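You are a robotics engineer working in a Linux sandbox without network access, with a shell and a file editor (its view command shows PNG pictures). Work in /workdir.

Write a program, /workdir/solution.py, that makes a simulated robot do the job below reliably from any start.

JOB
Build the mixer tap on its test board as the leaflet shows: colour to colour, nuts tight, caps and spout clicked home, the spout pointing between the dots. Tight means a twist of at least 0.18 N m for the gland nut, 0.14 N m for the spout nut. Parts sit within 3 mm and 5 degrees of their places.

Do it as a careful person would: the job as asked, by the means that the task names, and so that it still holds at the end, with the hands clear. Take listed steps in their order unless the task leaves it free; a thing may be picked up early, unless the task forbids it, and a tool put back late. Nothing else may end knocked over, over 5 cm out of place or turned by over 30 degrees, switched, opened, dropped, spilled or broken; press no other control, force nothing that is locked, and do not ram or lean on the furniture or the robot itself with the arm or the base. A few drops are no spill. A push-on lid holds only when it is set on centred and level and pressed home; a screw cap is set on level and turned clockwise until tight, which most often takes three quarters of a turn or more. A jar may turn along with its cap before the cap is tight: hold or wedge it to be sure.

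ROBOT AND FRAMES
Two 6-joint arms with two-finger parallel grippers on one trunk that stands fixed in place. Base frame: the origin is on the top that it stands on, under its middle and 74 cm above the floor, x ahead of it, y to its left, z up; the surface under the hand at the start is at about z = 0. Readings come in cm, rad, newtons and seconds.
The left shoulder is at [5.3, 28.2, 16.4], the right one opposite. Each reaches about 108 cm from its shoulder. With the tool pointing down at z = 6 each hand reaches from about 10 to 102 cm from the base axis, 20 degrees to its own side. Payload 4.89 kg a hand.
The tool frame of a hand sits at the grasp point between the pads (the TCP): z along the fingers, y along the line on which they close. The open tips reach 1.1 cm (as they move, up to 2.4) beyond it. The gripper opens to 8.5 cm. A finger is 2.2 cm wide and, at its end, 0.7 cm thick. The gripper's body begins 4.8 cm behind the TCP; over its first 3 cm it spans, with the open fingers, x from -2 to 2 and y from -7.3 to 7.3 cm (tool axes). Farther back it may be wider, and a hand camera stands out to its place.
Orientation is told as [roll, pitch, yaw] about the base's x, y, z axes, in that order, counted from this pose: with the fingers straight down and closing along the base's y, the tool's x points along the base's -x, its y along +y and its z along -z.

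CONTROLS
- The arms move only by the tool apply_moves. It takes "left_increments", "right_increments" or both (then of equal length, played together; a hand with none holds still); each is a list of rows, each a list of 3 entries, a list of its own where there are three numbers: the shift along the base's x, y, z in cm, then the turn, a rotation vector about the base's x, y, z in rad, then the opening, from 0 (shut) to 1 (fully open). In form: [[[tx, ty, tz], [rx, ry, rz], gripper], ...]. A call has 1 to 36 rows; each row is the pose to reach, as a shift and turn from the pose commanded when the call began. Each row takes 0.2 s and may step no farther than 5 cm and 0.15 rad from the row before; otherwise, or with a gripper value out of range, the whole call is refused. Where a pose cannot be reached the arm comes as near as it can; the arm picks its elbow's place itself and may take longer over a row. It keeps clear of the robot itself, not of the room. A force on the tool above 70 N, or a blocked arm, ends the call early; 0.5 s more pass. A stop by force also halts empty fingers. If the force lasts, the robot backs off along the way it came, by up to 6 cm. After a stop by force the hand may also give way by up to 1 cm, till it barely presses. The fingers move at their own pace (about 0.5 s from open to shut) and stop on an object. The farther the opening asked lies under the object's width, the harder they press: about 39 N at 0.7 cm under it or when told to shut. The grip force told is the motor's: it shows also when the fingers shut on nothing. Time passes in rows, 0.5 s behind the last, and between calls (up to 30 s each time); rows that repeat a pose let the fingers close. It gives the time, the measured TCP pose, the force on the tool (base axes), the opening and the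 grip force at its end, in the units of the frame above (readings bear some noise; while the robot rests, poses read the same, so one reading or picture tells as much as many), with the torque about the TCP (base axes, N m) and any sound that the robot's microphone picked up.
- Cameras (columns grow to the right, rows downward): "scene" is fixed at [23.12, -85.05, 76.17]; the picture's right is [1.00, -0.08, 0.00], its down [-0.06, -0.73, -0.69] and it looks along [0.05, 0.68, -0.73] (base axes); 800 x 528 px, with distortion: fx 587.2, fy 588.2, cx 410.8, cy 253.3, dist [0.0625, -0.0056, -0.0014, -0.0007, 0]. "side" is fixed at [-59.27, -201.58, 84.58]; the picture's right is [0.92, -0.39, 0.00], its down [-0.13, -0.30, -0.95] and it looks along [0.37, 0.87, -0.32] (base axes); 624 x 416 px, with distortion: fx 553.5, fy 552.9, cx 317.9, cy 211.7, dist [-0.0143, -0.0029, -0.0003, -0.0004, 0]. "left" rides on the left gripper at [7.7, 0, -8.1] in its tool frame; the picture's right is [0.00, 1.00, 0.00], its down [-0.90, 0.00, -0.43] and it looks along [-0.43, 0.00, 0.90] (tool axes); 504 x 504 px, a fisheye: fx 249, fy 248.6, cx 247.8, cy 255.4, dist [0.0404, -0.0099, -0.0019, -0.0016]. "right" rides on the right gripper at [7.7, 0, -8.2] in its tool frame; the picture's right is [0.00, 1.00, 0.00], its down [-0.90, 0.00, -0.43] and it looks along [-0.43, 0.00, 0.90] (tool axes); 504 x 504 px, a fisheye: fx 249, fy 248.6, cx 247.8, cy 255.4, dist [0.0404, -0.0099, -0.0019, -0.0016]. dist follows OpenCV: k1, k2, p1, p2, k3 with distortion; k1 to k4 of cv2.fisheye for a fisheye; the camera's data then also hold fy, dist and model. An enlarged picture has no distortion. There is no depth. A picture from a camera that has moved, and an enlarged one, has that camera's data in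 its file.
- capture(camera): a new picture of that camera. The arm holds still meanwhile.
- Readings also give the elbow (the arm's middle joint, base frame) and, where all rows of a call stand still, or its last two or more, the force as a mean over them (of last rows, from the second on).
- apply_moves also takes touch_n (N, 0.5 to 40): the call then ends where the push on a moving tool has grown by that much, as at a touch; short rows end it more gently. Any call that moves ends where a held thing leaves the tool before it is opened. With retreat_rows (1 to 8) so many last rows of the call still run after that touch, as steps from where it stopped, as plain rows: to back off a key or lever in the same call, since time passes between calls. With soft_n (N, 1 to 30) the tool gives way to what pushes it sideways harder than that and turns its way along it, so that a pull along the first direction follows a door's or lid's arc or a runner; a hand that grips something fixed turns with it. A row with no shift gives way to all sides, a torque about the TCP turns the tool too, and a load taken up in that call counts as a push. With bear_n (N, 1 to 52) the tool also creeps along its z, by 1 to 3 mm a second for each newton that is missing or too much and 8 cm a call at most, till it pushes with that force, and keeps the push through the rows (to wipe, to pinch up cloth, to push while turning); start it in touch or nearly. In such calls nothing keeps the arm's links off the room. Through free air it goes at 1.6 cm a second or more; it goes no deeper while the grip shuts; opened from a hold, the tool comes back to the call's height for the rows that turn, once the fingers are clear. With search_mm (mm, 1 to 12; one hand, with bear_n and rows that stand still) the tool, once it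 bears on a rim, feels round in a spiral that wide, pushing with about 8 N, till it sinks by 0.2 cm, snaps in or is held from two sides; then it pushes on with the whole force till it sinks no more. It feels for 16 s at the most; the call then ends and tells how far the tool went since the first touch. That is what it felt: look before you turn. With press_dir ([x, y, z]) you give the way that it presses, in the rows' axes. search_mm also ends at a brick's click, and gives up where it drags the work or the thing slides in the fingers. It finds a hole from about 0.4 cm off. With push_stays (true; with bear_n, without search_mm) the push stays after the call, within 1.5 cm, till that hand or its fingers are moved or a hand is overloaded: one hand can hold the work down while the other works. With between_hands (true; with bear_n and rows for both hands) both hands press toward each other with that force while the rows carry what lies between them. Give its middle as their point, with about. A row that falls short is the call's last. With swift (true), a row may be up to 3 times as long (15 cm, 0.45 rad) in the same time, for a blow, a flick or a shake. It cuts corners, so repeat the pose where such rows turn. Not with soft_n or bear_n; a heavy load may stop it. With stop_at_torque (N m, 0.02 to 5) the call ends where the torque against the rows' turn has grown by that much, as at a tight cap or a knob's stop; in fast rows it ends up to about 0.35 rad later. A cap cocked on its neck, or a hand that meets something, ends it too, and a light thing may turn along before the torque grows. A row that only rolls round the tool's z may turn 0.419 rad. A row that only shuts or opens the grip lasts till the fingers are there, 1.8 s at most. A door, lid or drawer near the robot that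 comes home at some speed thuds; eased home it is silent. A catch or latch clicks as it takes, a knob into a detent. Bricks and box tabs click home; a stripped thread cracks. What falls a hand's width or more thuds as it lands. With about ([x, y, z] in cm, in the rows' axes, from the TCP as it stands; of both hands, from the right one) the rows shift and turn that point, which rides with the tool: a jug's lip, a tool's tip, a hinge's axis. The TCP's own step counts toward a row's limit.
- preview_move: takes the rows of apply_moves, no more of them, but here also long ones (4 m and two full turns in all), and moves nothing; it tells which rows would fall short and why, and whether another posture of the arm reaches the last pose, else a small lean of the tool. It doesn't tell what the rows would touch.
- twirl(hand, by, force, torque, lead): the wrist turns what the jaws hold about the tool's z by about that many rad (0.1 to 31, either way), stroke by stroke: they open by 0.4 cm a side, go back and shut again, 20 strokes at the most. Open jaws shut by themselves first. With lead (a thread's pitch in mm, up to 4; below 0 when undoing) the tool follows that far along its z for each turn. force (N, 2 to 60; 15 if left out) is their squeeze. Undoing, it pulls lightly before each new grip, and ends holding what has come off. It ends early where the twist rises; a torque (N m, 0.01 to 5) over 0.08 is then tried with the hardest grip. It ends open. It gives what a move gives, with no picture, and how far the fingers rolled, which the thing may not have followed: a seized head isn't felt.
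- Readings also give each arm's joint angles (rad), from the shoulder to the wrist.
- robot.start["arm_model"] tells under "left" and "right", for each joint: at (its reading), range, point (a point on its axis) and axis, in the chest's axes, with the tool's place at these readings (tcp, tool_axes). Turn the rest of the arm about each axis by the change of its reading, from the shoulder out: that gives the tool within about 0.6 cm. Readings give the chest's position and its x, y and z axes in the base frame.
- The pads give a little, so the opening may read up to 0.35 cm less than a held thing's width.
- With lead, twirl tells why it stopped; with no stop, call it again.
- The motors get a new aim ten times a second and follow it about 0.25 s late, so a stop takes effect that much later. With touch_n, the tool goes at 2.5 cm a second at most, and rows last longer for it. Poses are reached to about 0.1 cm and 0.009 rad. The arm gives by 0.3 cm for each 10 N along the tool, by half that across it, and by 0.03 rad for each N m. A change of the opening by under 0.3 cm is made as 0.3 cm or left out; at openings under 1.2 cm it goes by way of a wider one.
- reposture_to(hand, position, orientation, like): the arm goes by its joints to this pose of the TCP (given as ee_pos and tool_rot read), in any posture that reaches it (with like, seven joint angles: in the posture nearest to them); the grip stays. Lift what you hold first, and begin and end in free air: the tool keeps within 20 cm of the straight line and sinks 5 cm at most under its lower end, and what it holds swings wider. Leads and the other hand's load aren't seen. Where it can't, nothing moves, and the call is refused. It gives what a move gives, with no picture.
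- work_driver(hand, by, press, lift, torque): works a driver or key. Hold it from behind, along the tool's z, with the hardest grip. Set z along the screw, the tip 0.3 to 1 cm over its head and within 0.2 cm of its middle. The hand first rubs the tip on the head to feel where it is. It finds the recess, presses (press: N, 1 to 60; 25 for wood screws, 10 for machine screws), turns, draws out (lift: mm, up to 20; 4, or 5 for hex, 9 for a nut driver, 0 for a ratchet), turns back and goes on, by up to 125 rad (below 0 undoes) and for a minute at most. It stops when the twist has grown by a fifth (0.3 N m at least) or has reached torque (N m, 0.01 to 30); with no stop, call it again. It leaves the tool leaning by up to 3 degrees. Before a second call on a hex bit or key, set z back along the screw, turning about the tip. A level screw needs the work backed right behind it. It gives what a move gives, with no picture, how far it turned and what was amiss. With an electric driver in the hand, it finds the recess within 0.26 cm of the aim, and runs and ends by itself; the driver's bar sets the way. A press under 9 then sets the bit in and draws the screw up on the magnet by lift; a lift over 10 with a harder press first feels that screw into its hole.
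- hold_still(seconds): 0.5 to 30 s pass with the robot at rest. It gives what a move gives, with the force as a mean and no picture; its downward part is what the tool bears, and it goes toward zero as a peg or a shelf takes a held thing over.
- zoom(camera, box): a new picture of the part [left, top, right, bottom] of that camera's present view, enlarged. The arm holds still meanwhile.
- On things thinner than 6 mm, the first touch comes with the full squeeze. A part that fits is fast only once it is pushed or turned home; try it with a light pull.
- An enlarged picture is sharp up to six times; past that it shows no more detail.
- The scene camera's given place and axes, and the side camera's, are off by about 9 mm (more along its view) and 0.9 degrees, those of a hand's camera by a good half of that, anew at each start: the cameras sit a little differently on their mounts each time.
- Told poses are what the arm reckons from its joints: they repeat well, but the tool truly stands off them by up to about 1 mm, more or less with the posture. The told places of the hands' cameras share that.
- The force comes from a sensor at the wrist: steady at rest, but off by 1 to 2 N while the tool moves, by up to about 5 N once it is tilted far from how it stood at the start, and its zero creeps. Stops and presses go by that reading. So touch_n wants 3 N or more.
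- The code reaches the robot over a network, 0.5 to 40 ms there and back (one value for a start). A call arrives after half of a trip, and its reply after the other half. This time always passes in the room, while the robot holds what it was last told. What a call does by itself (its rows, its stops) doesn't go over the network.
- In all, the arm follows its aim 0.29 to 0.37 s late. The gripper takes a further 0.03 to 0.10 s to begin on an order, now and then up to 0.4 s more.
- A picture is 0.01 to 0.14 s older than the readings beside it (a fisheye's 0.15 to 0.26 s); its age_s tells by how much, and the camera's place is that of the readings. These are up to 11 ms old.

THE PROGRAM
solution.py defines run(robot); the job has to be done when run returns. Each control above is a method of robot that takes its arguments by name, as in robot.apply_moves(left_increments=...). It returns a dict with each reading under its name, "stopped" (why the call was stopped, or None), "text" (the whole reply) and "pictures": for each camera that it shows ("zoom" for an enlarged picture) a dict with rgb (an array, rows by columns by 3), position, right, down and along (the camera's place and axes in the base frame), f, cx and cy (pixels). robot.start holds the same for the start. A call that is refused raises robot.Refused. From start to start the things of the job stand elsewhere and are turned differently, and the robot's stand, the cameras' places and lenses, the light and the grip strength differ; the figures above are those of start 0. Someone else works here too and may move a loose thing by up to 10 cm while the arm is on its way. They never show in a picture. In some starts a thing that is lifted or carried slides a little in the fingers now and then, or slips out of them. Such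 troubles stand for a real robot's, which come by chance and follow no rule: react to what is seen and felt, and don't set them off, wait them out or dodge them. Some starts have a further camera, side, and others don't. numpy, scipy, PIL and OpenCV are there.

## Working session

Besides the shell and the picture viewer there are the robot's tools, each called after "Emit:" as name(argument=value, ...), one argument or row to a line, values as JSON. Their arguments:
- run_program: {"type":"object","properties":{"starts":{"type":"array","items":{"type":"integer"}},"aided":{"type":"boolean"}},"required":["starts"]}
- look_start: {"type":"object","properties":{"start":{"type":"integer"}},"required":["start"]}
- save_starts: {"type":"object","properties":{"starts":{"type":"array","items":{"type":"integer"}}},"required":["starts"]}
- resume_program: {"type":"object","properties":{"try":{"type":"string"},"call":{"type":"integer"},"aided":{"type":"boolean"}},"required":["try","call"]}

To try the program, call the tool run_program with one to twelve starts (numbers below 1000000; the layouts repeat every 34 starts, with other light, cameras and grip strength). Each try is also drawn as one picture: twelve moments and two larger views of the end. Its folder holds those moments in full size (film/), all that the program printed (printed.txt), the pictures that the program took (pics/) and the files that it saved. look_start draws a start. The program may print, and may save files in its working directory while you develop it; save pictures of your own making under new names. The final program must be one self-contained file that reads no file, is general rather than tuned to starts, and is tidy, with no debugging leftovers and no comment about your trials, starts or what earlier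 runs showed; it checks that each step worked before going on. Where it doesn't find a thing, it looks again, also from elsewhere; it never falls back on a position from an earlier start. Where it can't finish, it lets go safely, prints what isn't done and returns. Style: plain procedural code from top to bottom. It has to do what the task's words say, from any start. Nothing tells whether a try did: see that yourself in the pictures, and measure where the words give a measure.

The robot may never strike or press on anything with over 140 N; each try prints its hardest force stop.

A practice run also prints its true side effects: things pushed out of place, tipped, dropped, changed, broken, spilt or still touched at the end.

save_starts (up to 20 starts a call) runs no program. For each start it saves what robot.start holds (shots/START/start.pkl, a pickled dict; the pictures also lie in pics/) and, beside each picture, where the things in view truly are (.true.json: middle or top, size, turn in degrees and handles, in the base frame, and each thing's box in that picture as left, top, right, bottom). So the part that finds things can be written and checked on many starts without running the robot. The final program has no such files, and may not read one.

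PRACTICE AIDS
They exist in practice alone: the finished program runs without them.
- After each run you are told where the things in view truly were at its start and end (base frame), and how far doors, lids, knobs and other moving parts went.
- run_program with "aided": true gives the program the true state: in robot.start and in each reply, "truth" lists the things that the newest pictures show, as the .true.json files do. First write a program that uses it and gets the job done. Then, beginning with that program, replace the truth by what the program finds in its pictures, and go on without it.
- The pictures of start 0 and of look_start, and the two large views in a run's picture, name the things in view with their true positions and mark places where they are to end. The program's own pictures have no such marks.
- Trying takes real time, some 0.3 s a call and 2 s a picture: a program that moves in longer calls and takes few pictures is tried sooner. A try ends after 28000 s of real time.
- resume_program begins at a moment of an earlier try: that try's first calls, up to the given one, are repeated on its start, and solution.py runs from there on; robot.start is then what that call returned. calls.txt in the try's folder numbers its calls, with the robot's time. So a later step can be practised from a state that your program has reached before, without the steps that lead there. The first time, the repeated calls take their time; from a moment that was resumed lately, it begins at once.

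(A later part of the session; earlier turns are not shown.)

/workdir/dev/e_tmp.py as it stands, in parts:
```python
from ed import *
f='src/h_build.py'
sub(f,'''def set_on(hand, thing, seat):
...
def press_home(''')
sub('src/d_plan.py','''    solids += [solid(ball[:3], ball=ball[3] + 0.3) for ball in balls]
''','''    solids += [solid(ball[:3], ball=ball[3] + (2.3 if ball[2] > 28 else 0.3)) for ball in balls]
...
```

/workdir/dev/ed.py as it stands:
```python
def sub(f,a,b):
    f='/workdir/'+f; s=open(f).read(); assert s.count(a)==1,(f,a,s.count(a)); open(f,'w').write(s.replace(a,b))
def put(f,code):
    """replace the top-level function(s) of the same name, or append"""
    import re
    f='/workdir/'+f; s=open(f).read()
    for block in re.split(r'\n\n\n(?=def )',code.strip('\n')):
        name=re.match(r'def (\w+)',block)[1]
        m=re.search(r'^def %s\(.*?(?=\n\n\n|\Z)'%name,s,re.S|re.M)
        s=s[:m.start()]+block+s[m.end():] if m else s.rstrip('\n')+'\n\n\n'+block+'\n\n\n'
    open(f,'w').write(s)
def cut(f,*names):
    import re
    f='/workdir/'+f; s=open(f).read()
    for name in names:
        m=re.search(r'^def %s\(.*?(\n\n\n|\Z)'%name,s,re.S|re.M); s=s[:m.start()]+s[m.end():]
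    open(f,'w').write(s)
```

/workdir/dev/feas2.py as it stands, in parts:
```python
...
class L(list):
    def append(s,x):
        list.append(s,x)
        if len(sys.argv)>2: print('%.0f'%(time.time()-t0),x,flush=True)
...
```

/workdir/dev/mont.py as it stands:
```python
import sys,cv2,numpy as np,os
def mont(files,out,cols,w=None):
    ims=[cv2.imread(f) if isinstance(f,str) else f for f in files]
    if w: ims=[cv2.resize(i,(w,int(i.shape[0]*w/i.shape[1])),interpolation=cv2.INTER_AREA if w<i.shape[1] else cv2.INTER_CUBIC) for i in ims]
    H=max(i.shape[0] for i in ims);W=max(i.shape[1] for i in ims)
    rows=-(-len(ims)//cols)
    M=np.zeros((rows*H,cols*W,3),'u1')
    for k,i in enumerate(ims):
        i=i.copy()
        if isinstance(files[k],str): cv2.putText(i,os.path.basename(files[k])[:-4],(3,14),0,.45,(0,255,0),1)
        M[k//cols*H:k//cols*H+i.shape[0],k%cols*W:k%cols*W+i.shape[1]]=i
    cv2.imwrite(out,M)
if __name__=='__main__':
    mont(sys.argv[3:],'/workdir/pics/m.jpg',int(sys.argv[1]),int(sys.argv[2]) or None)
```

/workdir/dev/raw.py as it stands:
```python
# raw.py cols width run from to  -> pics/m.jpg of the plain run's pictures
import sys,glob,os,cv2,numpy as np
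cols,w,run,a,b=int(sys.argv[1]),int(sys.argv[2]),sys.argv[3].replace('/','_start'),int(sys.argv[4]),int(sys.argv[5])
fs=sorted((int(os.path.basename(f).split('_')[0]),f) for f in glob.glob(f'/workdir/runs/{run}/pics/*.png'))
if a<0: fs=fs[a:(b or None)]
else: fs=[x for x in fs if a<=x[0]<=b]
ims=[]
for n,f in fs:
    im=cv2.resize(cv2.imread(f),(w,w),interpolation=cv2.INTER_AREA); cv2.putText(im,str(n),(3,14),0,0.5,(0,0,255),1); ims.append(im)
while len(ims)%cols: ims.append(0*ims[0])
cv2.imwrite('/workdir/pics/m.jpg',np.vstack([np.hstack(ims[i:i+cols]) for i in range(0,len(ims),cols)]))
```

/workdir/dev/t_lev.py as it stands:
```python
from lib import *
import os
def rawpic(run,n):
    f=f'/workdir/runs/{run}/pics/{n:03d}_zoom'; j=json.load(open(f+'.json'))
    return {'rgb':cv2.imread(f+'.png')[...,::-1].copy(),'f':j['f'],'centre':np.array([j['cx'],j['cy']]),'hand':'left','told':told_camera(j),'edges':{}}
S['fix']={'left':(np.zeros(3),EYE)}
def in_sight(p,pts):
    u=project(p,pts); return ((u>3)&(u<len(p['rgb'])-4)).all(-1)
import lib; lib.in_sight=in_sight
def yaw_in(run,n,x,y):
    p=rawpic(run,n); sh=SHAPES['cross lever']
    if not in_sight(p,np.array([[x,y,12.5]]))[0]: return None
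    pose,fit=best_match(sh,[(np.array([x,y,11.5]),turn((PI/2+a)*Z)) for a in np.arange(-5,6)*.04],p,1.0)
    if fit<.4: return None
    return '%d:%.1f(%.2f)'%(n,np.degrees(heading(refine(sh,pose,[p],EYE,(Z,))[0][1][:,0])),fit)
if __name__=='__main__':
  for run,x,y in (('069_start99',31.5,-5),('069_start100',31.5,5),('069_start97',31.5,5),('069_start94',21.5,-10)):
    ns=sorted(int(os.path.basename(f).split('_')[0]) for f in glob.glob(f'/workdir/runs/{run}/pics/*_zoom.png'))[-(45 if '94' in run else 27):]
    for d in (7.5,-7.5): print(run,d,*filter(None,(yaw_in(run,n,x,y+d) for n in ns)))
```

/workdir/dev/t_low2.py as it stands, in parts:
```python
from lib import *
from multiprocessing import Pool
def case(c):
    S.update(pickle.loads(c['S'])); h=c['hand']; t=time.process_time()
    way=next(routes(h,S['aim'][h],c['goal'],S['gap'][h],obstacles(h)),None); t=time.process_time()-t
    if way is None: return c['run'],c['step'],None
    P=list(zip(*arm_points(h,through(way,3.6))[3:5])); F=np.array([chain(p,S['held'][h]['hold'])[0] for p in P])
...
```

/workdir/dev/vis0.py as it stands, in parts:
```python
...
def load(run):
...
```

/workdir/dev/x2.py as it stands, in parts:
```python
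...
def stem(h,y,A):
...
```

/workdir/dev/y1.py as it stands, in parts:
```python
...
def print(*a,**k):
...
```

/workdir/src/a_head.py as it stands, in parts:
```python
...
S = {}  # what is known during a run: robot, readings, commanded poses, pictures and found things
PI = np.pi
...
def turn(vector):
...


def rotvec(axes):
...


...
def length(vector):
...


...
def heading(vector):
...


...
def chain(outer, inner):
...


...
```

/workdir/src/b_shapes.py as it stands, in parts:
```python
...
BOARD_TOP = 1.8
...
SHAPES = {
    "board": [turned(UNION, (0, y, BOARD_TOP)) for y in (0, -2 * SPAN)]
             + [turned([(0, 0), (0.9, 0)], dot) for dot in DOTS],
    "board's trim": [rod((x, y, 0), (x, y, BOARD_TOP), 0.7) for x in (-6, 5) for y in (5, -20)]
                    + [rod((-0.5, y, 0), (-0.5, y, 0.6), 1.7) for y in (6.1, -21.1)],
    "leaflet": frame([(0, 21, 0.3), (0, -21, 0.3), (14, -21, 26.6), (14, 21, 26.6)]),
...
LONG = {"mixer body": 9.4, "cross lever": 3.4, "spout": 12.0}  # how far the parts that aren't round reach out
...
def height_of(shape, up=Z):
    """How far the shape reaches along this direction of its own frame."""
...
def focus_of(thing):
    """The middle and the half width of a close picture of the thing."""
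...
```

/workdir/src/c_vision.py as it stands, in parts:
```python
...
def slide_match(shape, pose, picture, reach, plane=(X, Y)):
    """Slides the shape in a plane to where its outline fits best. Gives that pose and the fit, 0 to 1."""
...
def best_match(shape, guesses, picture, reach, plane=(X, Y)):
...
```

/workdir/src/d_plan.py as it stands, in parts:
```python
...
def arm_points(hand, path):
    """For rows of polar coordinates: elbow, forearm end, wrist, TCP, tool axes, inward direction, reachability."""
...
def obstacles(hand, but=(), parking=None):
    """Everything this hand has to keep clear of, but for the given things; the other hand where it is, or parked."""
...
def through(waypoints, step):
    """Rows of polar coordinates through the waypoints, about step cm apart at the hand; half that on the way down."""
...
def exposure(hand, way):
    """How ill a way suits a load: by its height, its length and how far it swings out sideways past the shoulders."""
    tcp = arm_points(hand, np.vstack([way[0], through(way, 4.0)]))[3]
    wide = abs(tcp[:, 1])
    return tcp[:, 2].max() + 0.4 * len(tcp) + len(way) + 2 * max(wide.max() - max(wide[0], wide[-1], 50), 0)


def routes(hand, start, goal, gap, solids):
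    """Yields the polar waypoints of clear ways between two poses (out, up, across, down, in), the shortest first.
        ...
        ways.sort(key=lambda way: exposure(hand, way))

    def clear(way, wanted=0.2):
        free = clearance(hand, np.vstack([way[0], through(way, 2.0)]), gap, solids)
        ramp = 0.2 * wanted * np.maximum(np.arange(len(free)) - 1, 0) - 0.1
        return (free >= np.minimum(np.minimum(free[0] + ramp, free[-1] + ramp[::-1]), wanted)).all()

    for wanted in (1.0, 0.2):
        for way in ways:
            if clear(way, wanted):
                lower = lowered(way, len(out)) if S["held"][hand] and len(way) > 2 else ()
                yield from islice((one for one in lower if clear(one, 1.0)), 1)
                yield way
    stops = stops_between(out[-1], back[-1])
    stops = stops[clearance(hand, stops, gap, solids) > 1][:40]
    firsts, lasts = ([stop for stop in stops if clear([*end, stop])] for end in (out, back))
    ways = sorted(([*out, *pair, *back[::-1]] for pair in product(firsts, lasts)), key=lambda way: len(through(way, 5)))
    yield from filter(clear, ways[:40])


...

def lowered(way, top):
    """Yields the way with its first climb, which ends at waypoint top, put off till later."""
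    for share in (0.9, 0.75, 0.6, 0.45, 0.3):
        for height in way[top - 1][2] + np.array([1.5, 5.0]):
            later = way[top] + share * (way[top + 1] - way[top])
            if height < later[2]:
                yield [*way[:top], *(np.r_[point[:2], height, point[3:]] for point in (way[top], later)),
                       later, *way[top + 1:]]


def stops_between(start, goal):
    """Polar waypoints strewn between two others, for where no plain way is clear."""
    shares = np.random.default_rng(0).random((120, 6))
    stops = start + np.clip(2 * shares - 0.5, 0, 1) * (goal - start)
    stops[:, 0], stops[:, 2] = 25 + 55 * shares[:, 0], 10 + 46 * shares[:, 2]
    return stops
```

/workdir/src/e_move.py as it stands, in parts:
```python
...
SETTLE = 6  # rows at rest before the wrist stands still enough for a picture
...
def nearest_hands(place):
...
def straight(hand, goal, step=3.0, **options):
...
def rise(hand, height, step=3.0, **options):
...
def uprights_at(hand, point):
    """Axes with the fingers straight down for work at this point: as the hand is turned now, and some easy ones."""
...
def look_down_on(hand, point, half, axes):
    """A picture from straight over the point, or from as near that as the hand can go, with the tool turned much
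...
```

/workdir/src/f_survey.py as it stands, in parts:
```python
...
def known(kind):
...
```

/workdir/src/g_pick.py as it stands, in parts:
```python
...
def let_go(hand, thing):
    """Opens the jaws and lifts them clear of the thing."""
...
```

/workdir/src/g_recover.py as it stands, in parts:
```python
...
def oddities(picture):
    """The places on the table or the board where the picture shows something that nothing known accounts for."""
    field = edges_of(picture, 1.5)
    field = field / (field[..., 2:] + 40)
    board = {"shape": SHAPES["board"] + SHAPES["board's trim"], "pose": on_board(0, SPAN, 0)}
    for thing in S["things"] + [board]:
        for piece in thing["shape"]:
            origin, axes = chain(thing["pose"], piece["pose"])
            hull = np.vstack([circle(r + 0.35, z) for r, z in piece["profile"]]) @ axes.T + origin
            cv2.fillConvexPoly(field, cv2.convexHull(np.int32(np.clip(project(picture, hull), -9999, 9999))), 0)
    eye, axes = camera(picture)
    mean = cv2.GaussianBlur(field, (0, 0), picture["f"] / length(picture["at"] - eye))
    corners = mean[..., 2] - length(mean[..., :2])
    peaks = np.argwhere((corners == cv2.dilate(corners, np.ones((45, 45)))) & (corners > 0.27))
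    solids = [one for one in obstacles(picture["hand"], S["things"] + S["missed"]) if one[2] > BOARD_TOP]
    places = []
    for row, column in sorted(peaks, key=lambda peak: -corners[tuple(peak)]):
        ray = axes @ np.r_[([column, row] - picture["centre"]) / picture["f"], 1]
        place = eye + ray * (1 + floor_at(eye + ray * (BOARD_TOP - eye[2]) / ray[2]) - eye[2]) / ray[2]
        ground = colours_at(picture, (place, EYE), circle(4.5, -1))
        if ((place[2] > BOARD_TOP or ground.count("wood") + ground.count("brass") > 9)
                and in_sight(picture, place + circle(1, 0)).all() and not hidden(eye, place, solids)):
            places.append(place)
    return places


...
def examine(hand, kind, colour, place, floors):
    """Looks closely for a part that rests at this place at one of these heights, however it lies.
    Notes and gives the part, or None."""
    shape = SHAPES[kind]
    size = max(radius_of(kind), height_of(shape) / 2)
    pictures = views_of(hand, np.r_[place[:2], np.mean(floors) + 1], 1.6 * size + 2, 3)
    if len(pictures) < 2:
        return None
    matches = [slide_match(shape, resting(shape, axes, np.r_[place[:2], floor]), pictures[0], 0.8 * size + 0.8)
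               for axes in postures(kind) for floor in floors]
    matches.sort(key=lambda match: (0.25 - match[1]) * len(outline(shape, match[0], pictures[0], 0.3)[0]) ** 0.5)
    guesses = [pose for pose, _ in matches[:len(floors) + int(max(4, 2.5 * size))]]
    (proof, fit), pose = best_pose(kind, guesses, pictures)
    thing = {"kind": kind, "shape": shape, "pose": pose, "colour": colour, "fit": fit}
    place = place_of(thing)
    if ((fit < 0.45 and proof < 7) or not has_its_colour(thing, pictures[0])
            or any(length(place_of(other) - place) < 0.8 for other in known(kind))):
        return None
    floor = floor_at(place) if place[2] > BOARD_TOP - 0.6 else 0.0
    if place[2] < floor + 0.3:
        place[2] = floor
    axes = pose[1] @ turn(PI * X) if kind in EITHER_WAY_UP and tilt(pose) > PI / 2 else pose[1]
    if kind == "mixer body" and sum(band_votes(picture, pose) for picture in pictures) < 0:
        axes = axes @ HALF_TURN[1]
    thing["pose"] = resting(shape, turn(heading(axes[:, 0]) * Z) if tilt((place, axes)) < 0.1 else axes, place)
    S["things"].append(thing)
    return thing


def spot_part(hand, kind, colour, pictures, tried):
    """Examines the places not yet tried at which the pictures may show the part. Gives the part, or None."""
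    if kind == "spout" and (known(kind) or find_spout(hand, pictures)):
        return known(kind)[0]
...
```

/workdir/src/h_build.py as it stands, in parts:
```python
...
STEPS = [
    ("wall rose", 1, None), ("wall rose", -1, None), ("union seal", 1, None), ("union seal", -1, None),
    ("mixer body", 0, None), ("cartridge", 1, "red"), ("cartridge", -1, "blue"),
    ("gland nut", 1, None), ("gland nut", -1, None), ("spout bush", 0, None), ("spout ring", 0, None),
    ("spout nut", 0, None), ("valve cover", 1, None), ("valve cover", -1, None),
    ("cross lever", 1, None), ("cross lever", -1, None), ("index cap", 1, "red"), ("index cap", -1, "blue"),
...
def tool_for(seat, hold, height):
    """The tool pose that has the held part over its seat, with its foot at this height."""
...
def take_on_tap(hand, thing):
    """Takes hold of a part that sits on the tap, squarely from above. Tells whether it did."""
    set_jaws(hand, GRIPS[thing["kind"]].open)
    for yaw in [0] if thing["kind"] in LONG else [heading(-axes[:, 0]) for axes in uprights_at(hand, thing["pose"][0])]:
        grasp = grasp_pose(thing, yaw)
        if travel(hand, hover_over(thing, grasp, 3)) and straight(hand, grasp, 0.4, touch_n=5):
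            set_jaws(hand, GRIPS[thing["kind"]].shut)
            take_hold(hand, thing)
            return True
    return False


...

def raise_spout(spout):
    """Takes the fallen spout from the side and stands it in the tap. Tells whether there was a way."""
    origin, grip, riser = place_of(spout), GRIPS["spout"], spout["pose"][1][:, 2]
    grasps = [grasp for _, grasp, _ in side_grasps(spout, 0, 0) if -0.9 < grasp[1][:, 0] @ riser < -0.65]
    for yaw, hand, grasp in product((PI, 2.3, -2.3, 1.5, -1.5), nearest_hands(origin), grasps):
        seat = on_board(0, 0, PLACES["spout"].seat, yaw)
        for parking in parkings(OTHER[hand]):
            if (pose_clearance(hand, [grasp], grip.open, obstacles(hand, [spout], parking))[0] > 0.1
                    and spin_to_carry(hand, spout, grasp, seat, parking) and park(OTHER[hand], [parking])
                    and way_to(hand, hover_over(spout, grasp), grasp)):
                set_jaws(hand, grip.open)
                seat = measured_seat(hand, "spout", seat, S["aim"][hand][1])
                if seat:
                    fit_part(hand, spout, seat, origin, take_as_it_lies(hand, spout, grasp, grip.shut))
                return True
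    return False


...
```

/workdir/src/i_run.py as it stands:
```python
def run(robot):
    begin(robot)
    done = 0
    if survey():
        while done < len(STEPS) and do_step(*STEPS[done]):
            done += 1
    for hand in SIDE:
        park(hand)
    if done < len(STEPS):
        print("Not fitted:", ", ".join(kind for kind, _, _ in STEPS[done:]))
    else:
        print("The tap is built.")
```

View /workdir/runs/069_start95/film.png

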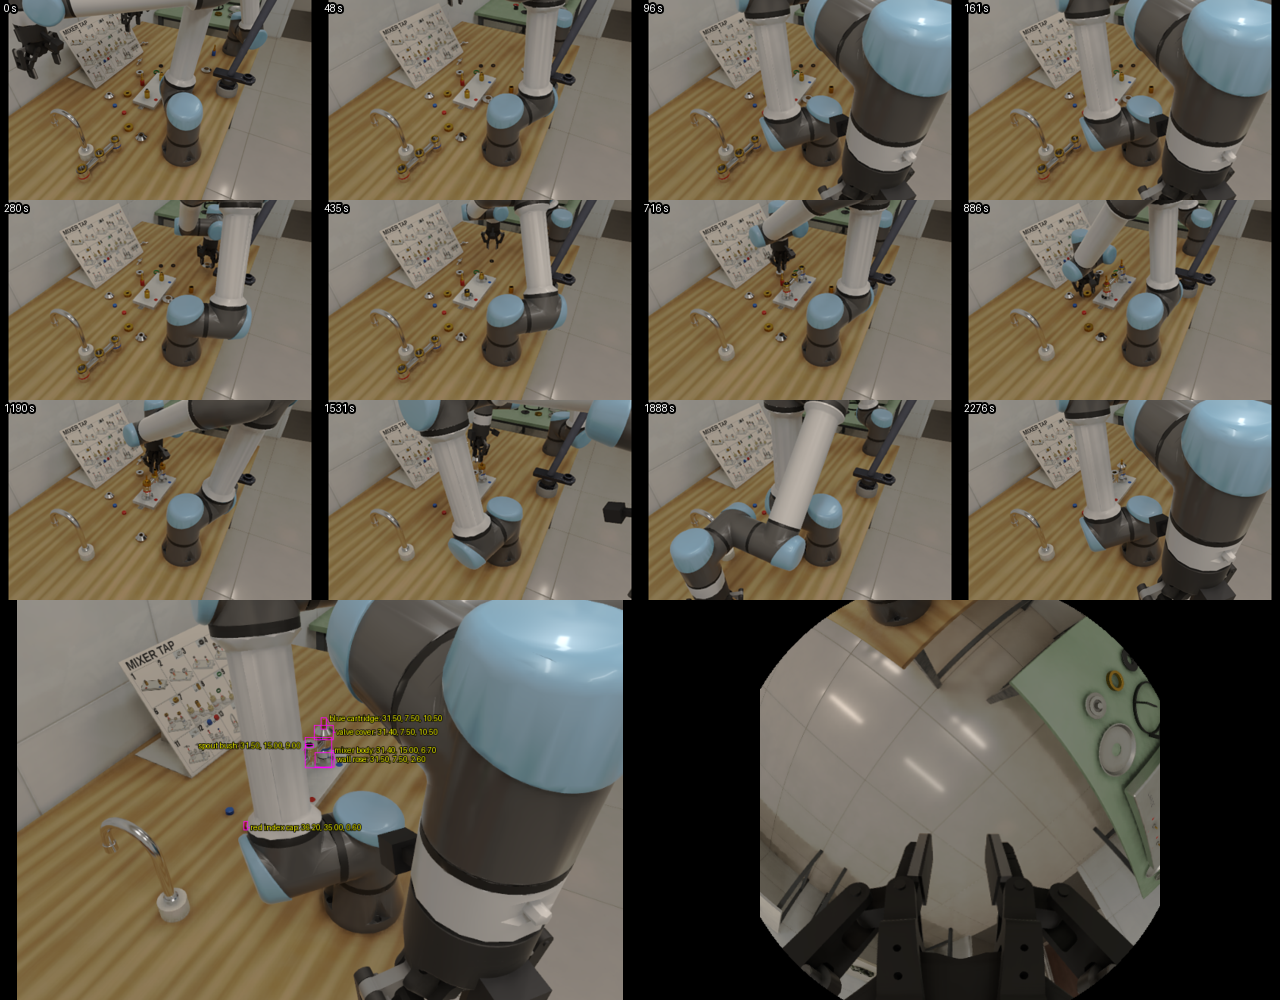

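```bash
cd /workdir && cat src/f_survey.py; grep -v preview runs/069_start95/calls.txt | awk '$1>=770 && $1<860' | awk '{printf "%s:%s%s ", $1,$2,($4=="zoom"?"Z":"")}'
```

```text
# ---------------------------------------------------------------- surveying the table

STANDPOINTS = [(34, 1.27), (44, 0.17), (55, -0.51), (62, -1.09)]  # radius and azimuth of the arm
MORE_STANDPOINTS = [(28, 2.3), (50, 1.0), (58, 0.4), (28, 0.5), (60, -0.1), (32, -0.6), (74, -0.8), (48, -1.2)]


def begin(robot):
    S.update(robot=robot, reading=robot.start, heard="", slipped=False, shifts=0)
    S.update(things=[], missed=[], fixtures=[], board=None, leaflet=None)
    S.update({key: {} for key in ("aim", "mount", "fix", "lens", "gap", "jaws", "load", "held")})
    for hand in SIDE:
        shot = robot.start["pictures"][hand]
        S["aim"][hand] = told_pose(hand)
        S["mount"][hand] = chain(inverse(told_pose(hand)), told_camera(shot))
        S["fix"][hand] = np.zeros(3), EYE
        S["lens"][hand] = {key: shot[key] for key in ("f", "cx", "cy", "dist")}
        S["gap"][hand] = S["jaws"][hand] = finger_gap(hand)
        S["load"][hand], S["held"][hand] = np.zeros((0, 4)), None


def known(kind):
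    return [thing for thing in S["things"] if thing["kind"] == kind]


def forget(thing):
    S["things"] = [other for other in S["things"] if other is not thing]


def spout_on(picture, foot, reach):
    """The spout, if the picture shows it standing within reach of this foot; else None."""
    shape = SHAPES["spout"]
    poses = [spin_match(shape, (foot + shift, EYE), picture) for shift in [0, *circle(0.7 * reach, 0)[::6]]]
    pose, fit = best_match(shape, poses, picture, reach)
    return {"kind": "spout", "shape": shape, "pose": pose, "colour": None, "fit": fit} if fit > 0.35 else None


def find_spout(hand, pictures):
    """Looks for the spout on each thing in the pictures that seems to be its stand, and then once more from its
    side, as from above the grain of the table can pass for it. Notes both and gives the spout, or None."""
    stands = [stand for picture in pictures for stand in sightings(picture, ["stand"])]
    feet = [stand["pose"][0] + STAND_FLOOR * Z for stand in stands]
    spouts = [spout_on(look(hand, foot + 12 * Z, 15), foot, 0.8) for foot in feet]
    for stand, foot, spout in zip(stands, feet, spouts):
        if spout:
            S["things"].append(spout)
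            eyes = sorted((foot + spout["pose"][1] @ [5, y, 45] for y in (14, -14)), key=length)
            if (any(travel(hand, eye_at(hand, eye, S["aim"][hand][1])) for eye in eyes)
                    and spout_on(look(hand, foot + 12 * Z, 15), foot, 0.8)):
                S["things"] = [thing for thing in S["things"] if thing["kind"] != "stand"] + [stand]
                return spout
            forget(spout)
    return None


def scan(hand):
    """Four pictures of the table round the point under the hand's camera."""
    eye = chain(S["aim"][hand], S["mount"][hand])[0]
    pictures = [look(hand, np.r_[eye[:2], 1] + S["aim"][hand][1] @ [x, y, 0], 14) for x in (-11, 11) for y in (-12, 12)]
    if not known("spout"):
        find_spout(hand, pictures)
    return pictures


def note_parts(pictures):
    add_things([thing for picture in pictures for thing in sightings(picture, list(RINGS)[2:])])


def calibrate(hand, union):
    """Finds how the hand's camera sits on its mount, from views of a union on all sides. Tells whether it did."""
    azimuth = polar(hand, (union[0], DOWN))[1]
    mark, pictures = union[0] + 3.9 * Z, []
    for yaw, offset in [(-2.2, (0, 0, -15)), (-2.2, (7.8, 0, -14)), (-0.75, (4, 5, -15)), (-0.75, (0, 0, -27)),
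                        (0.75, (7.8, 0, -23)), (0.75, (4, -5, -15)), (2.2, (0, 0, -15)), (2.2, (7.8, 0, -14))]:
        axes = upright(azimuth + yaw)
        if travel(hand, eye_at(hand, mark + axes @ offset, axes)):
            pictures.append(look(hand, mark, 3.8))

    def misses(guess, views):
        S["fix"][hand] = guess[:3], turn(guess[3:6])
        return np.r_[np.ravel([project(picture, np.r_[guess[6:], mark[2]]) - pixel for picture, pixel in views]),
                     guess[:3] / 2, guess[3:6] * 10]

    guess = np.r_[np.zeros(6), mark[:2]]
    for reach, heights in ((3.0, np.arange(-2.4, 2.5, 0.8)), (0.5, (-0.4, 0, 0.4)), (0.3, (0,))):
        views = []
        for picture in pictures:
            pose, fit = max((slide_match(SHAPES["union"], (np.r_[guess[6:], BOARD_TOP + z], EYE), picture, reach)
                             for z in heights), key=lambda match: match[1])
            if fit > 0.35:
                views.append((picture, project(picture, refine(SHAPES["union"], pose, [picture])[0][0] + 3.9 * Z)))
        if len(views) < 5:
            return False
        guess = least_squares(misses, guess, loss="soft_l1", args=(views,)).x
        spread = misses(guess, views).std()
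    mounts = [chain(inverse(picture["tool"]), camera(picture)) for picture in pictures]
    S["mount"][hand] = np.mean([mount[0] for mount in mounts], 0), mounts[0][1]
    return spread < 3


def find_board(hand, rough):
    """Measures the board from above. Its frame has the middle of the tap as origin and the dots toward -x."""
    middle = chain(rough, (-SPAN * Y, EYE))[0]
    picture = look_down_on(hand, middle + 3 * Z, 12, upright(polar(hand, (middle, DOWN))[1]))
    if picture is None:
        return
    pose = refine(SHAPES["board"], slide_match(SHAPES["board"], rough, picture, 2.0)[0], [picture], turns=(Z,))[0]
    dots = [colour_at(picture, pose, circle(0.5, 0) + dot) for dot in DOTS]
    red = (dots[0] == "red") + (dots[1] == "blue") - (dots[0] == "blue") - (dots[1] == "red")
    if red and slide_match(SHAPES["board"], pose, picture, 0.1)[1] > 0.45:
        S["board"], S["red side"] = chain(pose, (-SPAN * Y, EYE)), np.sign(red)
        S["fixtures"] += [solid(on_board(-0.5, 0, half[2])[0], half, pose[1])
                          for half in ((5.5, 12.5, BOARD_TOP / 2), (1.2, 14.8, 0.3))]
        S["fixtures"] += solids_of(SHAPES["board"][:2], pose)


def on_board(x, y, z, yaw=0.0):
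    return chain(S["board"], (np.array([x, y, z]), turn(yaw * Z)))


def find_leaflet(hand):
    """Measures the leaflet that stands behind the board. It and all the room behind it are kept clear of."""
    for x, y, z in ((20, 0, 54), (14, 10 * SIDE[hand], 50), (10, 18 * SIDE[hand], 46)):
        eye = on_board(x, y, z)[0]
        if not travel(hand, eye_at(hand, eye, upright(-SIDE[hand] * 0.3))):
            continue
        picture = look(hand, on_board(30, 0, 14)[0], 36)
        guesses = [on_board(24, side, 0, yaw) for side in (-6, 6) for yaw in np.arange(-0.21, 0.22, 0.03)]
        pose = best_match(SHAPES["leaflet"], guesses, picture, 6)[0]
        pose = refine(SHAPES["leaflet"], pose, [picture], turns=(Z,))[0]
        if slide_match(SHAPES["leaflet"], pose, picture, 0.2)[1] > 0.4:
            S["leaflet"] = pose
            S["fixtures"] += [solid(pose[0] + pose[1] @ [7.4, 0, 13.3], (0.7, 21.5, 15.5), pose[1] @ turn(0.49 * Y)),
                              solid(pose[0] + 70 * X, (50, 200, 200))]
            return


def survey():
    """Finds the board, the leaflet and the parts, and calibrates both hands' cameras. Tells whether that worked.
    The hands stay high till the tall spout is found."""
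    for hand in SIDE:
        rise(hand, 38 - S["aim"][hand][0][2])
        set_jaws(hand, 4)
    for hand in SIDE:
        travel(hand, swung_to(hand, 38, polar(hand, S["aim"][hand])[1] * SIDE[hand]))
    for hand in SIDE:
        if not known("spout"):
            scan(hand)
    pictures, boards = {hand: [] for hand in SIDE}, {hand: [] for hand in SIDE}
    for standpoints, hand in product((STANDPOINTS, MORE_STANDPOINTS), SIDE):
        if standpoints is STANDPOINTS or not (boards[hand] and known("spout")):
            park(OTHER[hand])
            for standpoint in standpoints:
                pictures[hand] += scan(hand) if travel(hand, swung_to(hand, *standpoint)) else []
            boards[hand] = [board for picture in pictures[hand] for board in sightings(picture, ["board"])]
    if not (known("spout") and any(boards.values())):
        return False
    for hand in ("right", "left"):
        park(OTHER[hand])
        rough = max(boards[hand] or boards[OTHER[hand]], key=lambda board: board["proof"])["pose"]
        if not any(calibrate(hand, chain(rough, (np.array([0, y, BOARD_TOP]), EYE))) for y in (0, -2 * SPAN)):
            return False
        if not S["board"]:
            find_board(hand, rough)
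        if S["board"] and not S["leaflet"]:
            find_leaflet(hand)
    note_parts(pictures["left"] + pictures["right"])
    return bool(S["leaflet"])


def loose(kind, colour=None):
    return [thing for thing in known(kind) if not thing.get("fitted") and colour in (None, thing["colour"])]


770:1593.1 772:1595.7 773:1595.7Z 775:1598.1 776:1598.2Z 778:1601.1 779:1601.2Z 781:1606.9 782:1610.8 783:1610.8Z 785:1616.3 786:1621.4 787:1624.7 788:1624.8Z 790:1628.0 791:1628.0Z 793:1631.9 794:1632.0Z 820:1638.8 821:1642.5 822:1642.5Z 824:1647.9 825:1648.0Z 827:1650.5 828:1650.5Z 830:1653.7 831:1653.7Z 833:1666.5 834:1672.0 835:1672.0Z 836:1676.4 839:1681.7 840:1686.8 841:1688.8 842:1688.9Z 844:1694.0 845:1698.7 846:1698.8Z 848:1701.6 849:1701.6Z 850:1703.0 851:1705.6 852:1707.3 853:1709.4 855:1714.6 856:1718.7 857:1718.7Z 858:1720.8 859:1725.3 
```

```bash
cd /workdir && python - <<'E'
import glob,os
ns=sorted(int(os.path.basename(f).split('_')[0]) for f in glob.glob('runs/069_start95/pics/*_zoom.png'))
zs=[l.split() for l in open('runs/069_start95/calls.txt') if 'zoom' in l]
print([(z[0],n) for z,n in zip(zs,ns) if 775<int(z[0])<925])
E
python dev/raw.py 8 190 069/95 825 975; grep -v preview runs/069_start95/calls.txt | awk '$1>=860 && $1<915' | awk '{printf "%s:%s%s ", $1,$2,($4=="zoom"?"Z":"")}'
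```

```text
[('776', 837), ('779', 840), ('783', 844), ('788', 850), ('791', 853), ('794', 856), ('822', 884), ('825', 887), ('828', 890), ('831', 893), ('835', 897), ('842', 904), ('846', 909), ('849', 912), ('857', 920), ('867', 930), ('874', 937), ('877', 940), ('886', 949), ('887', 950), ('888', 951), ('889', 952), ('893', 957), ('896', 960), ('899', 963), ('903', 967), ('906', 970), ('909', 973), ('913', 977), ('916', 980), ('919', 983), ('924', 988)]
860:1726.4 861:1727.4 862:1728.9 863:1730.4 864:1732.9 866:1735.1 867:1735.1Z 868:1737.1 869:1742.0 870:1743.9 871:1746.0 873:1748.7 874:1748.8Z 876:1751.3 877:1751.3Z 879:1756.6 880:1761.7 881:1766.8 882:1771.9 883:1775.1 885:1780.5 886:1780.5Z 887:1780.6Z 888:1780.6Z 889:1780.6Z 891:1786.1 892:1789.2 893:1789.2Z 895:1791.9 896:1792.0Z 898:1795.3 899:1795.3Z 901:1808.7 902:1813.4 903:1813.4Z 905:1816.4 906:1816.4Z 908:1819.8 909:1819.8Z 911:1832.2 912:1836.5 913:1836.5Z 
```

View /workdir/pics/m.jpg

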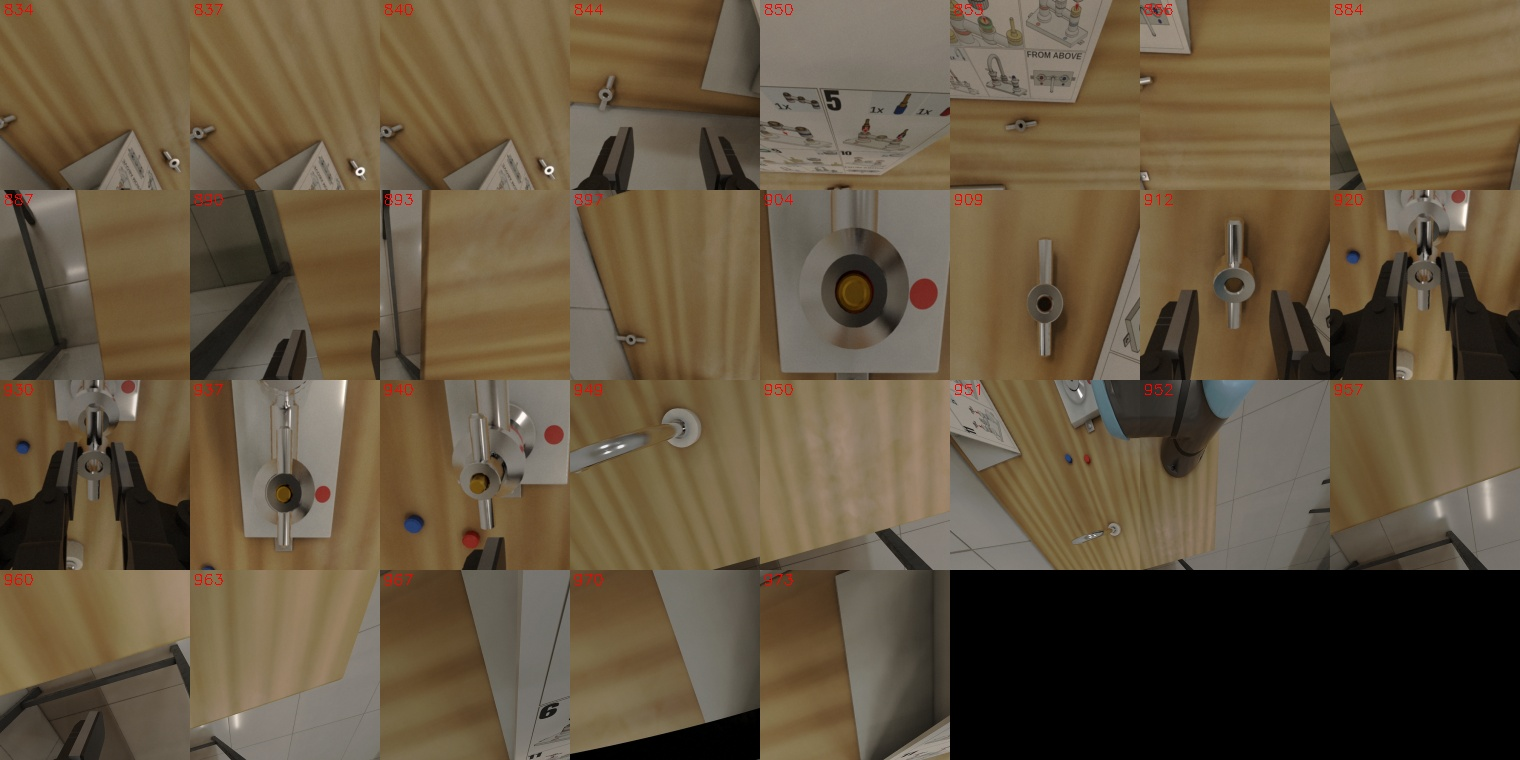

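```bash
cd /workdir/dev && cat > t_r.py <<'E'
from lib import *
for c in pickle.load(open('/tmp/carry.pkl','rb')):
    if c['run']=='061_start61' and c['step'] in(14,15):
        S.update(pickle.loads(c['S'])); h=c['hand']
        way=next(routes(h,S['aim'][h],c['goal'],S['gap'][h],obstacles(h)))
        P=list(zip(*arm_points(h,through(way,3.6))[3:5])); print(h,S['leaflet'][0],[np.round(chain(p,S['held'][h]['hold'])[0]).astype(int).tolist() for p in P][::2])
E
python t_r.py; cd ..; grep -v preview runs/069_start95/calls.txt | awk '$1>=735 && $1<772' | awk '{printf "%s:%s%s ", $1,$2,($4=="zoom"?"Z":"")}'; python dev/raw.py 5 300 069/95 800 844
```

```text
right [56.394  5.854  0.   ] [[60, -23, 6], [60, -23, 12], [60, -21, 15], [59, -17, 15], [58, -13, 15], [57, -9, 15], [55, -5, 15], [53, 0, 15], [50, 4, 15], [48, 7, 15], [45, 11, 15], [41, 15, 15], [38, 18, 15], [34, 21, 15]]
right [56.394  5.854  0.   ] [[60, -23, 6], [60, -23, 12], [59, -21, 15], [56, -16, 15], [53, -11, 15], [50, -7, 15], [47, -3, 15], [43, 0, 15], [38, 4, 15], [34, 6, 15]]
735:1532.9 736:1532.9Z 737:1534.6 738:1539.7 739:1542.9 740:1544.6 741:1546.7 743:1550.0 744:1550.0Z 746:1552.6 747:1552.6Z 749:1557.3 750:1559.0 753:1563.0 754:1563.1Z 756:1568.3 757:1573.8 758:1573.8Z 760:1578.2 761:1578.2Z 762:1579.6 763:1582.3 764:1584.0 765:1586.1 767:1587.7 768:1589.3 769:1591.4 770:1593.1 
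```

View /workdir/pics/m.jpg

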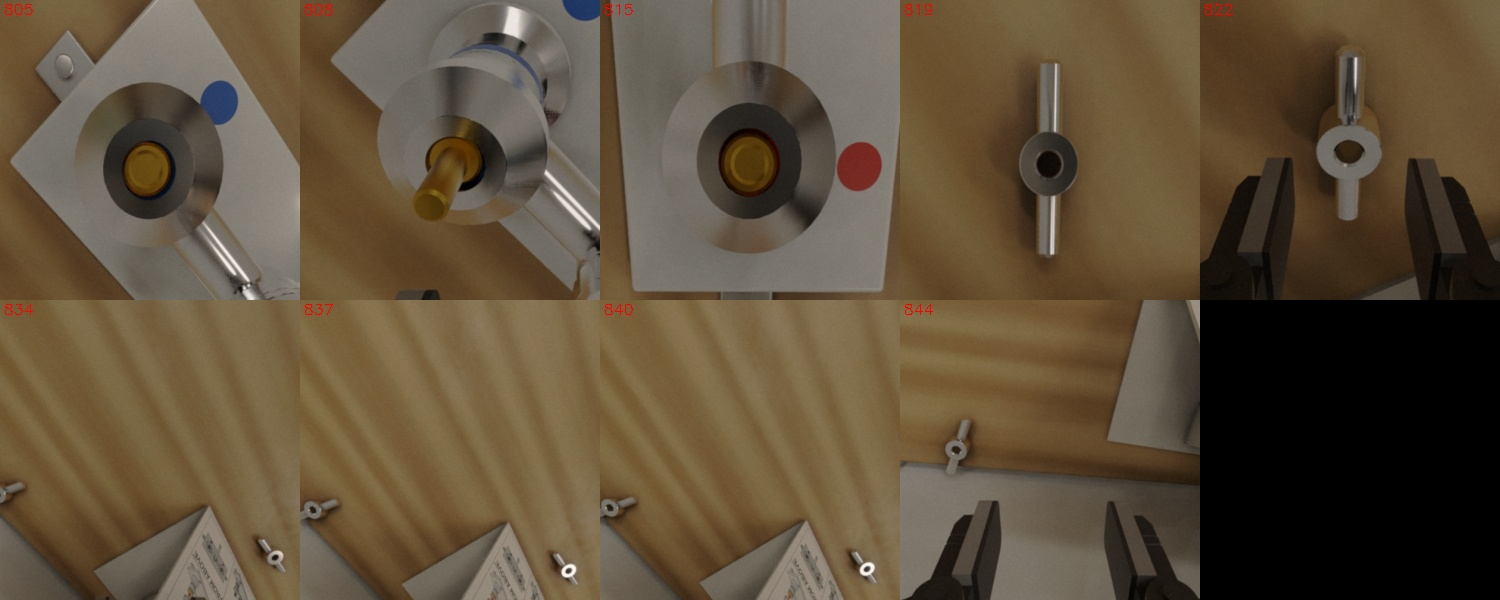

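```bash
cd /workdir/dev && grep -n -A8 'def hidden' ../src/f_find.py; grep -n 'hidden(\|fixtures' ../src/*.py | cut -c1-170; python - <<'E'
from ed import *
sub('src/d_plan.py','''    """How ill a way suits a load: by its height, its length and how far it swings out sideways past the shoulders."""
''','''    """How ill a way suits a load: its height and its swing out sideways past the shoulders, summed along it."""
''')
sub('src/d_plan.py','''    return tcp[:, 2].max() + 0.4 * len(tcp) + len(way) + 2 * max(wide.max() - max(wide[0], wide[-1], 50), 0)
''','''    return (tcp[:, 2] + 3 * np.maximum(wide - max(wide[0], wide[-1], 50), 0)).sum()
''')
sub('src/d_plan.py','''        for way in ways:
            if clear(way, wanted):
                lower = lowered(way, len(out)) if S["held"][hand] and len(way) > 2 else ()
                yield from islice((one for one in lower if clear(one, 1.0)), 1)
                yield way
''','''        open_ways = (way for way in ways if clear(way, wanted))
        best = list(islice(open_ways, 6 if S["held"][hand] else 0))
        lower = [one for way in best for one in lowered(way, len(out), len(way) - len(back) - 1)]
        lower.sort(key=lambda way: exposure(hand, way))
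        yield from islice((way for way in lower if clear(way, 1.0)), 2)
        yield from best
        yield from open_ways
''')
s=open('/workdir/src/d_plan.py').read(); a=s.index('def lowered'); b=s.index('def stops_between')
s=s[:a]+'''def lowered(way, first, last):
    """Yields the way with the climb that ends at waypoint first put off till somewhere before waypoint last."""
    heights = way[first - 1][2] + np.array([1.5, 5.0])
    for leg, share, height in product(range(first, last), (0.9, 0.75, 0.6, 0.45, 0.3, 0.1), heights):
        later = way[leg] + share * (way[leg + 1] - way[leg])
        if height < later[2]:
            low = [np.r_[point[:2], height, point[3:]] for point in (*way[first:leg + 1], later)]
            yield [*way[:first], *low, later, *way[leg + 1:]]


'''+s[b:]
open('/workdir/src/d_plan.py','w').write(s)
E
export OMP_NUM_THREADS=1 OPENBLAS_NUM_THREADS=1; python t_r.py; python t_low2.py | cut -c1-700
```

```text
103:def hidden(eye, point, solids):
104-    """Whether the line of sight through the point down to the table meets one of the solids."""
105-    line = np.linspace(eye + (point - eye) * eye[2] / (eye[2] - point[2]), eye, 150)
106-    return bool(solids) and gaps(np.c_[line, np.full(len(line), 0.5)], solids).min() < 0
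107-
108-
109-def add_things(found):
110-    """Adds the sightings, the surest first, that nothing already known accounts for."""
111-    for thing in sorted(found, key=lambda thing: -thing["proof"]):
../src/d_plan.py:126:    return solids + S["fixtures"]
../src/f_find.py:103:def hidden(eye, point, solids):
../src/f_find.py:112:        solids = S["fixtures"] + [one for known in S["things"] for one in solids_of(known["shape"], known["pose"])]
../src/f_find.py:113:        if not hidden(thing["eye"], thing["pose"][0] + RINGS[thing["kind"]][0][1] * Z, solids):
../src/f_survey.py:9:    S.update(things=[], missed=[], fixtures=[], board=None, leaflet=None)
../src/f_survey.py:111:        S["fixtures"] += [solid(on_board(-0.5, 0, half[2])[0], half, pose[1])
../src/f_survey.py:113:        S["fixtures"] += solids_of(SHAPES["board"][:2], pose)
../src/f_survey.py:132:            S["fixtures"] += [solid(pose[0] + pose[1] @ [7.4, 0, 13.3], (0.7, 21.5, 15.5), pose[1] @ turn(0.49 * Y)),
../src/g_recover.py:32:                and in_sight(picture, place + circle(1, 0)).all() and not hidden(eye, place, solids)):
../src/g_recover.py:38:    return BOARD_TOP if gaps(np.r_[place[:2], 1, 0][None], S["fixtures"][:1])[0] <= 0 else 0.0
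right [56.394  5.854  0.   ] [[60, -23, 6], [58, -24, 8], [56, -19, 8], [53, -14, 8], [50, -9, 8], [47, -5, 8], [43, -1, 8], [41, 1, 10], [41, 1, 15], [37, 4, 15], [33, 6, 15], [28, 8, 15], [24, 10, 15], [26, 14, 15], [29, 18, 15], [31, 22, 15]]
right [56.394  5.854  0.   ] [[60, -23, 5], [58, -24, 8], [56, -19, 8], [53, -14, 8], [51, -10, 8], [47, -6, 8], [44, -2, 8], [40, 1, 8], [40, 1, 13], [38, 3, 15], [33, 6, 15], [31, 7, 15]]
none []
over,meanz,first10,rows,cpu,ymax,xmin,xmax
[ 0.283  8.315  6.308 20.58   0.29  25.745 24.099 37.128]
[[ 0.     4.457  3.448  9.     0.105  5.511  6.336 21.488]
 [ 0.     8.082  5.928 19.     0.202 24.072 26.456 35.913]
 [ 0.    11.19   9.291 31.     0.471 44.658 31.501 48.248]
 [ 4.    13.383 11.727 39.12   1.234 57.727 31.547 57.716]
 [11.    20.349 18.587 52.     4.604 74.947 31.554 61.198]]
over>3: 12 >8: 5
[('start132', 4, 9), ('start61', 4, 11), ('start87', 18, 11), ('start121', 18, 11), ('start166', 4, 9)]
[('start132', 2, [70.0, 17.0, 33.0]), ('start132', 4, [21.0, 2.0, 23.0]), ('start132', 10, [27.0, 3.0, 23.0]), ('start60', 14, [58.0, 22.0, 38.0]), ('start61', 4, [59.0, 24.0, 34.0]), ('start61', 18, [60.0, 31.0, 44.0]), ('start66', 13, [57.0, 31.0, 61.0]), ('start75', 9, [57.0, 31.0, 44.0]), ('start87', 14, [16.0, -4.0, 22.0]), ('start121', 14, [17.0, -4.0, 21.0]), ('start166', 2, [70.0, 16.0, 33.0]), ('start166', 4, [21.0, 2.0, 23.0]), ('start69', 4, [56.0, 23.0, 32.0]), ('start69', 12, [57.0, 26.0, 44.0]), ('start69', 13, [75.0, 26.0, 44.0]), ('start69', 18, [65.0, 26.0, 38.0]), ('start71', 18, [59.0, 31.0, 44.0]), ('start72', 18, [59.0, 31.0, 44.0]), ('start77', 1, [59.0, 12.0, 34.0])]
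[ 0.  6.  6. 40.  0. 51. 31. 61.]
```

```bash
cd /workdir/dev && python - <<'E'
from ed import *
sub('src/g_recover.py','''S["things"] + S["missed"]) if one[2] > BOARD_TOP]''','''S["things"] + S["missed"]) if one[2] > BOARD_TOP]''')
sub('src/g_recover.py','''    S["things"].append(thing)
    return thing


def spot_part''','''    S["things"].append(thing)
    wall = S["fixtures"][-1]  # the room is free at least as far as a part lies in it
    wall[0] = max(wall[0], wall[3] + thing["pose"][0][0] + height_of(shape, thing["pose"][1][0]))
    return thing


def spot_part''')
sub('src/h_build.py','''    for yaw in [0] if thing["kind"] in LONG else [heading(-axes[:, 0]) for axes in uprights_at(hand, thing["pose"][0])]:
''','''    easy = [heading(-axes[:, 0]) for axes in uprights_at(hand, thing["pose"][0])]
    for yaw in {"spout": [0], "cross lever": [0, PI]}.get(thing["kind"], easy):
''')
sub('src/h_build.py','''def raise_spout(spout):''','''def square_lever(lever):
    """Turns a fitted lever back in line with the body, where a picture shows that it has swivelled on its stem."""
    shape, seat = lever["shape"], lever["pose"]
    hand = nearest_hands(seat[0])[0]
    for _ in range(2):
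        picture = look_down_on(hand, *focus_of(lever), S["aim"][hand][1])
        if picture is None:
            return
        guesses = [(seat[0], turn(yaw * Z) @ seat[1]) for yaw in np.arange(-20, 21) * 0.025]
        pose, fit = best_match(shape, guesses, picture, 0.15)
        if fit < 0.35 or length(rotvec(pose[1] @ seat[1].T)) < 0.04:
            return
        lever["pose"] = seat[0], pose[1]
        if take_on_tap(hand, lever):
            straight(hand, tool_for(seat, lever["hold"], seat[0][2]), settle=SETTLE)
            let_go(hand, lever)
            rise(hand, 2)
        lever["pose"] = seat


def raise_spout(spout):''')
sub('src/i_run.py','''            done += 1
''','''            done += 1
            if STEPS[done - 1][0] in ("cross lever", "index cap", "spout"):
                for lever in known("cross lever"):
                    if lever.get("fitted"):
                        square_lever(lever)
''')
E
cat > t_lev2.py <<'E'
from t_lev import *
sh=SHAPES['cross lever']
for run,n,x,y in (('069_start99',846,31.5,2.5),('069_start99',875,31.5,-12.5),('069_start100',876,31.5,-2.5),('069_start100',845,31.5,12.5),('069_start97',971,31.5,-2.5),('069_start99',924,31.5,-12.5),('069_start99',957,31.5,-12.5),('069_start99',883,31.5,2.5),('069_start99',916,31.5,2.5)):
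    p=rawpic(run,n); c=best_match(sh,[(np.array([x,y,11.5]),turn((PI/2+a)*Z)) for a in np.arange(-5,6)*.04],p,1.0)[0][0]
    f=np.array([slide_match(sh,(c,turn((PI/2+a)*Z)),p,.15)[1] for a in np.arange(-8,9)*.025]); print(run,n,'%.1f'%np.degrees((f.argmax()-8)*.025),(100*f).astype(int))
E
python t_lev2.py
```

```text
069_start99 846 0.0 [54 55 57 58 59 67 67 73 74 70 64 63 63 58 57 55 53]
069_start99 875 0.0 [56 58 56 56 58 60 66 73 75 65 58 63 61 57 56 54 54]
069_start100 876 -5.7 [52 52 53 61 65 62 59 56 50 49 50 52 53 50 49 47 48]
069_start100 845 0.0 [49 49 48 49 51 53 52 60 63 59 55 54 52 51 50 47 47]
069_start97 971 2.9 [35 36 38 40 41 40 42 40 44 50 54 52 48 43 39 38 38]
069_start99 924 11.5 [48 46 46 49 50 48 47 49 50 51 48 46 51 57 59 59 60]
069_start99 957 11.5 [25 25 25 27 27 27 26 27 26 28 27 28 30 36 37 36 38]
069_start99 883 1.4 [50 50 52 53 52 53 57 58 55 60 60 58 55 51 50 50 48]
069_start99 916 -2.9 [35 34 35 37 38 36 38 34 30 28 27 30 30 29 27 28 27]
```

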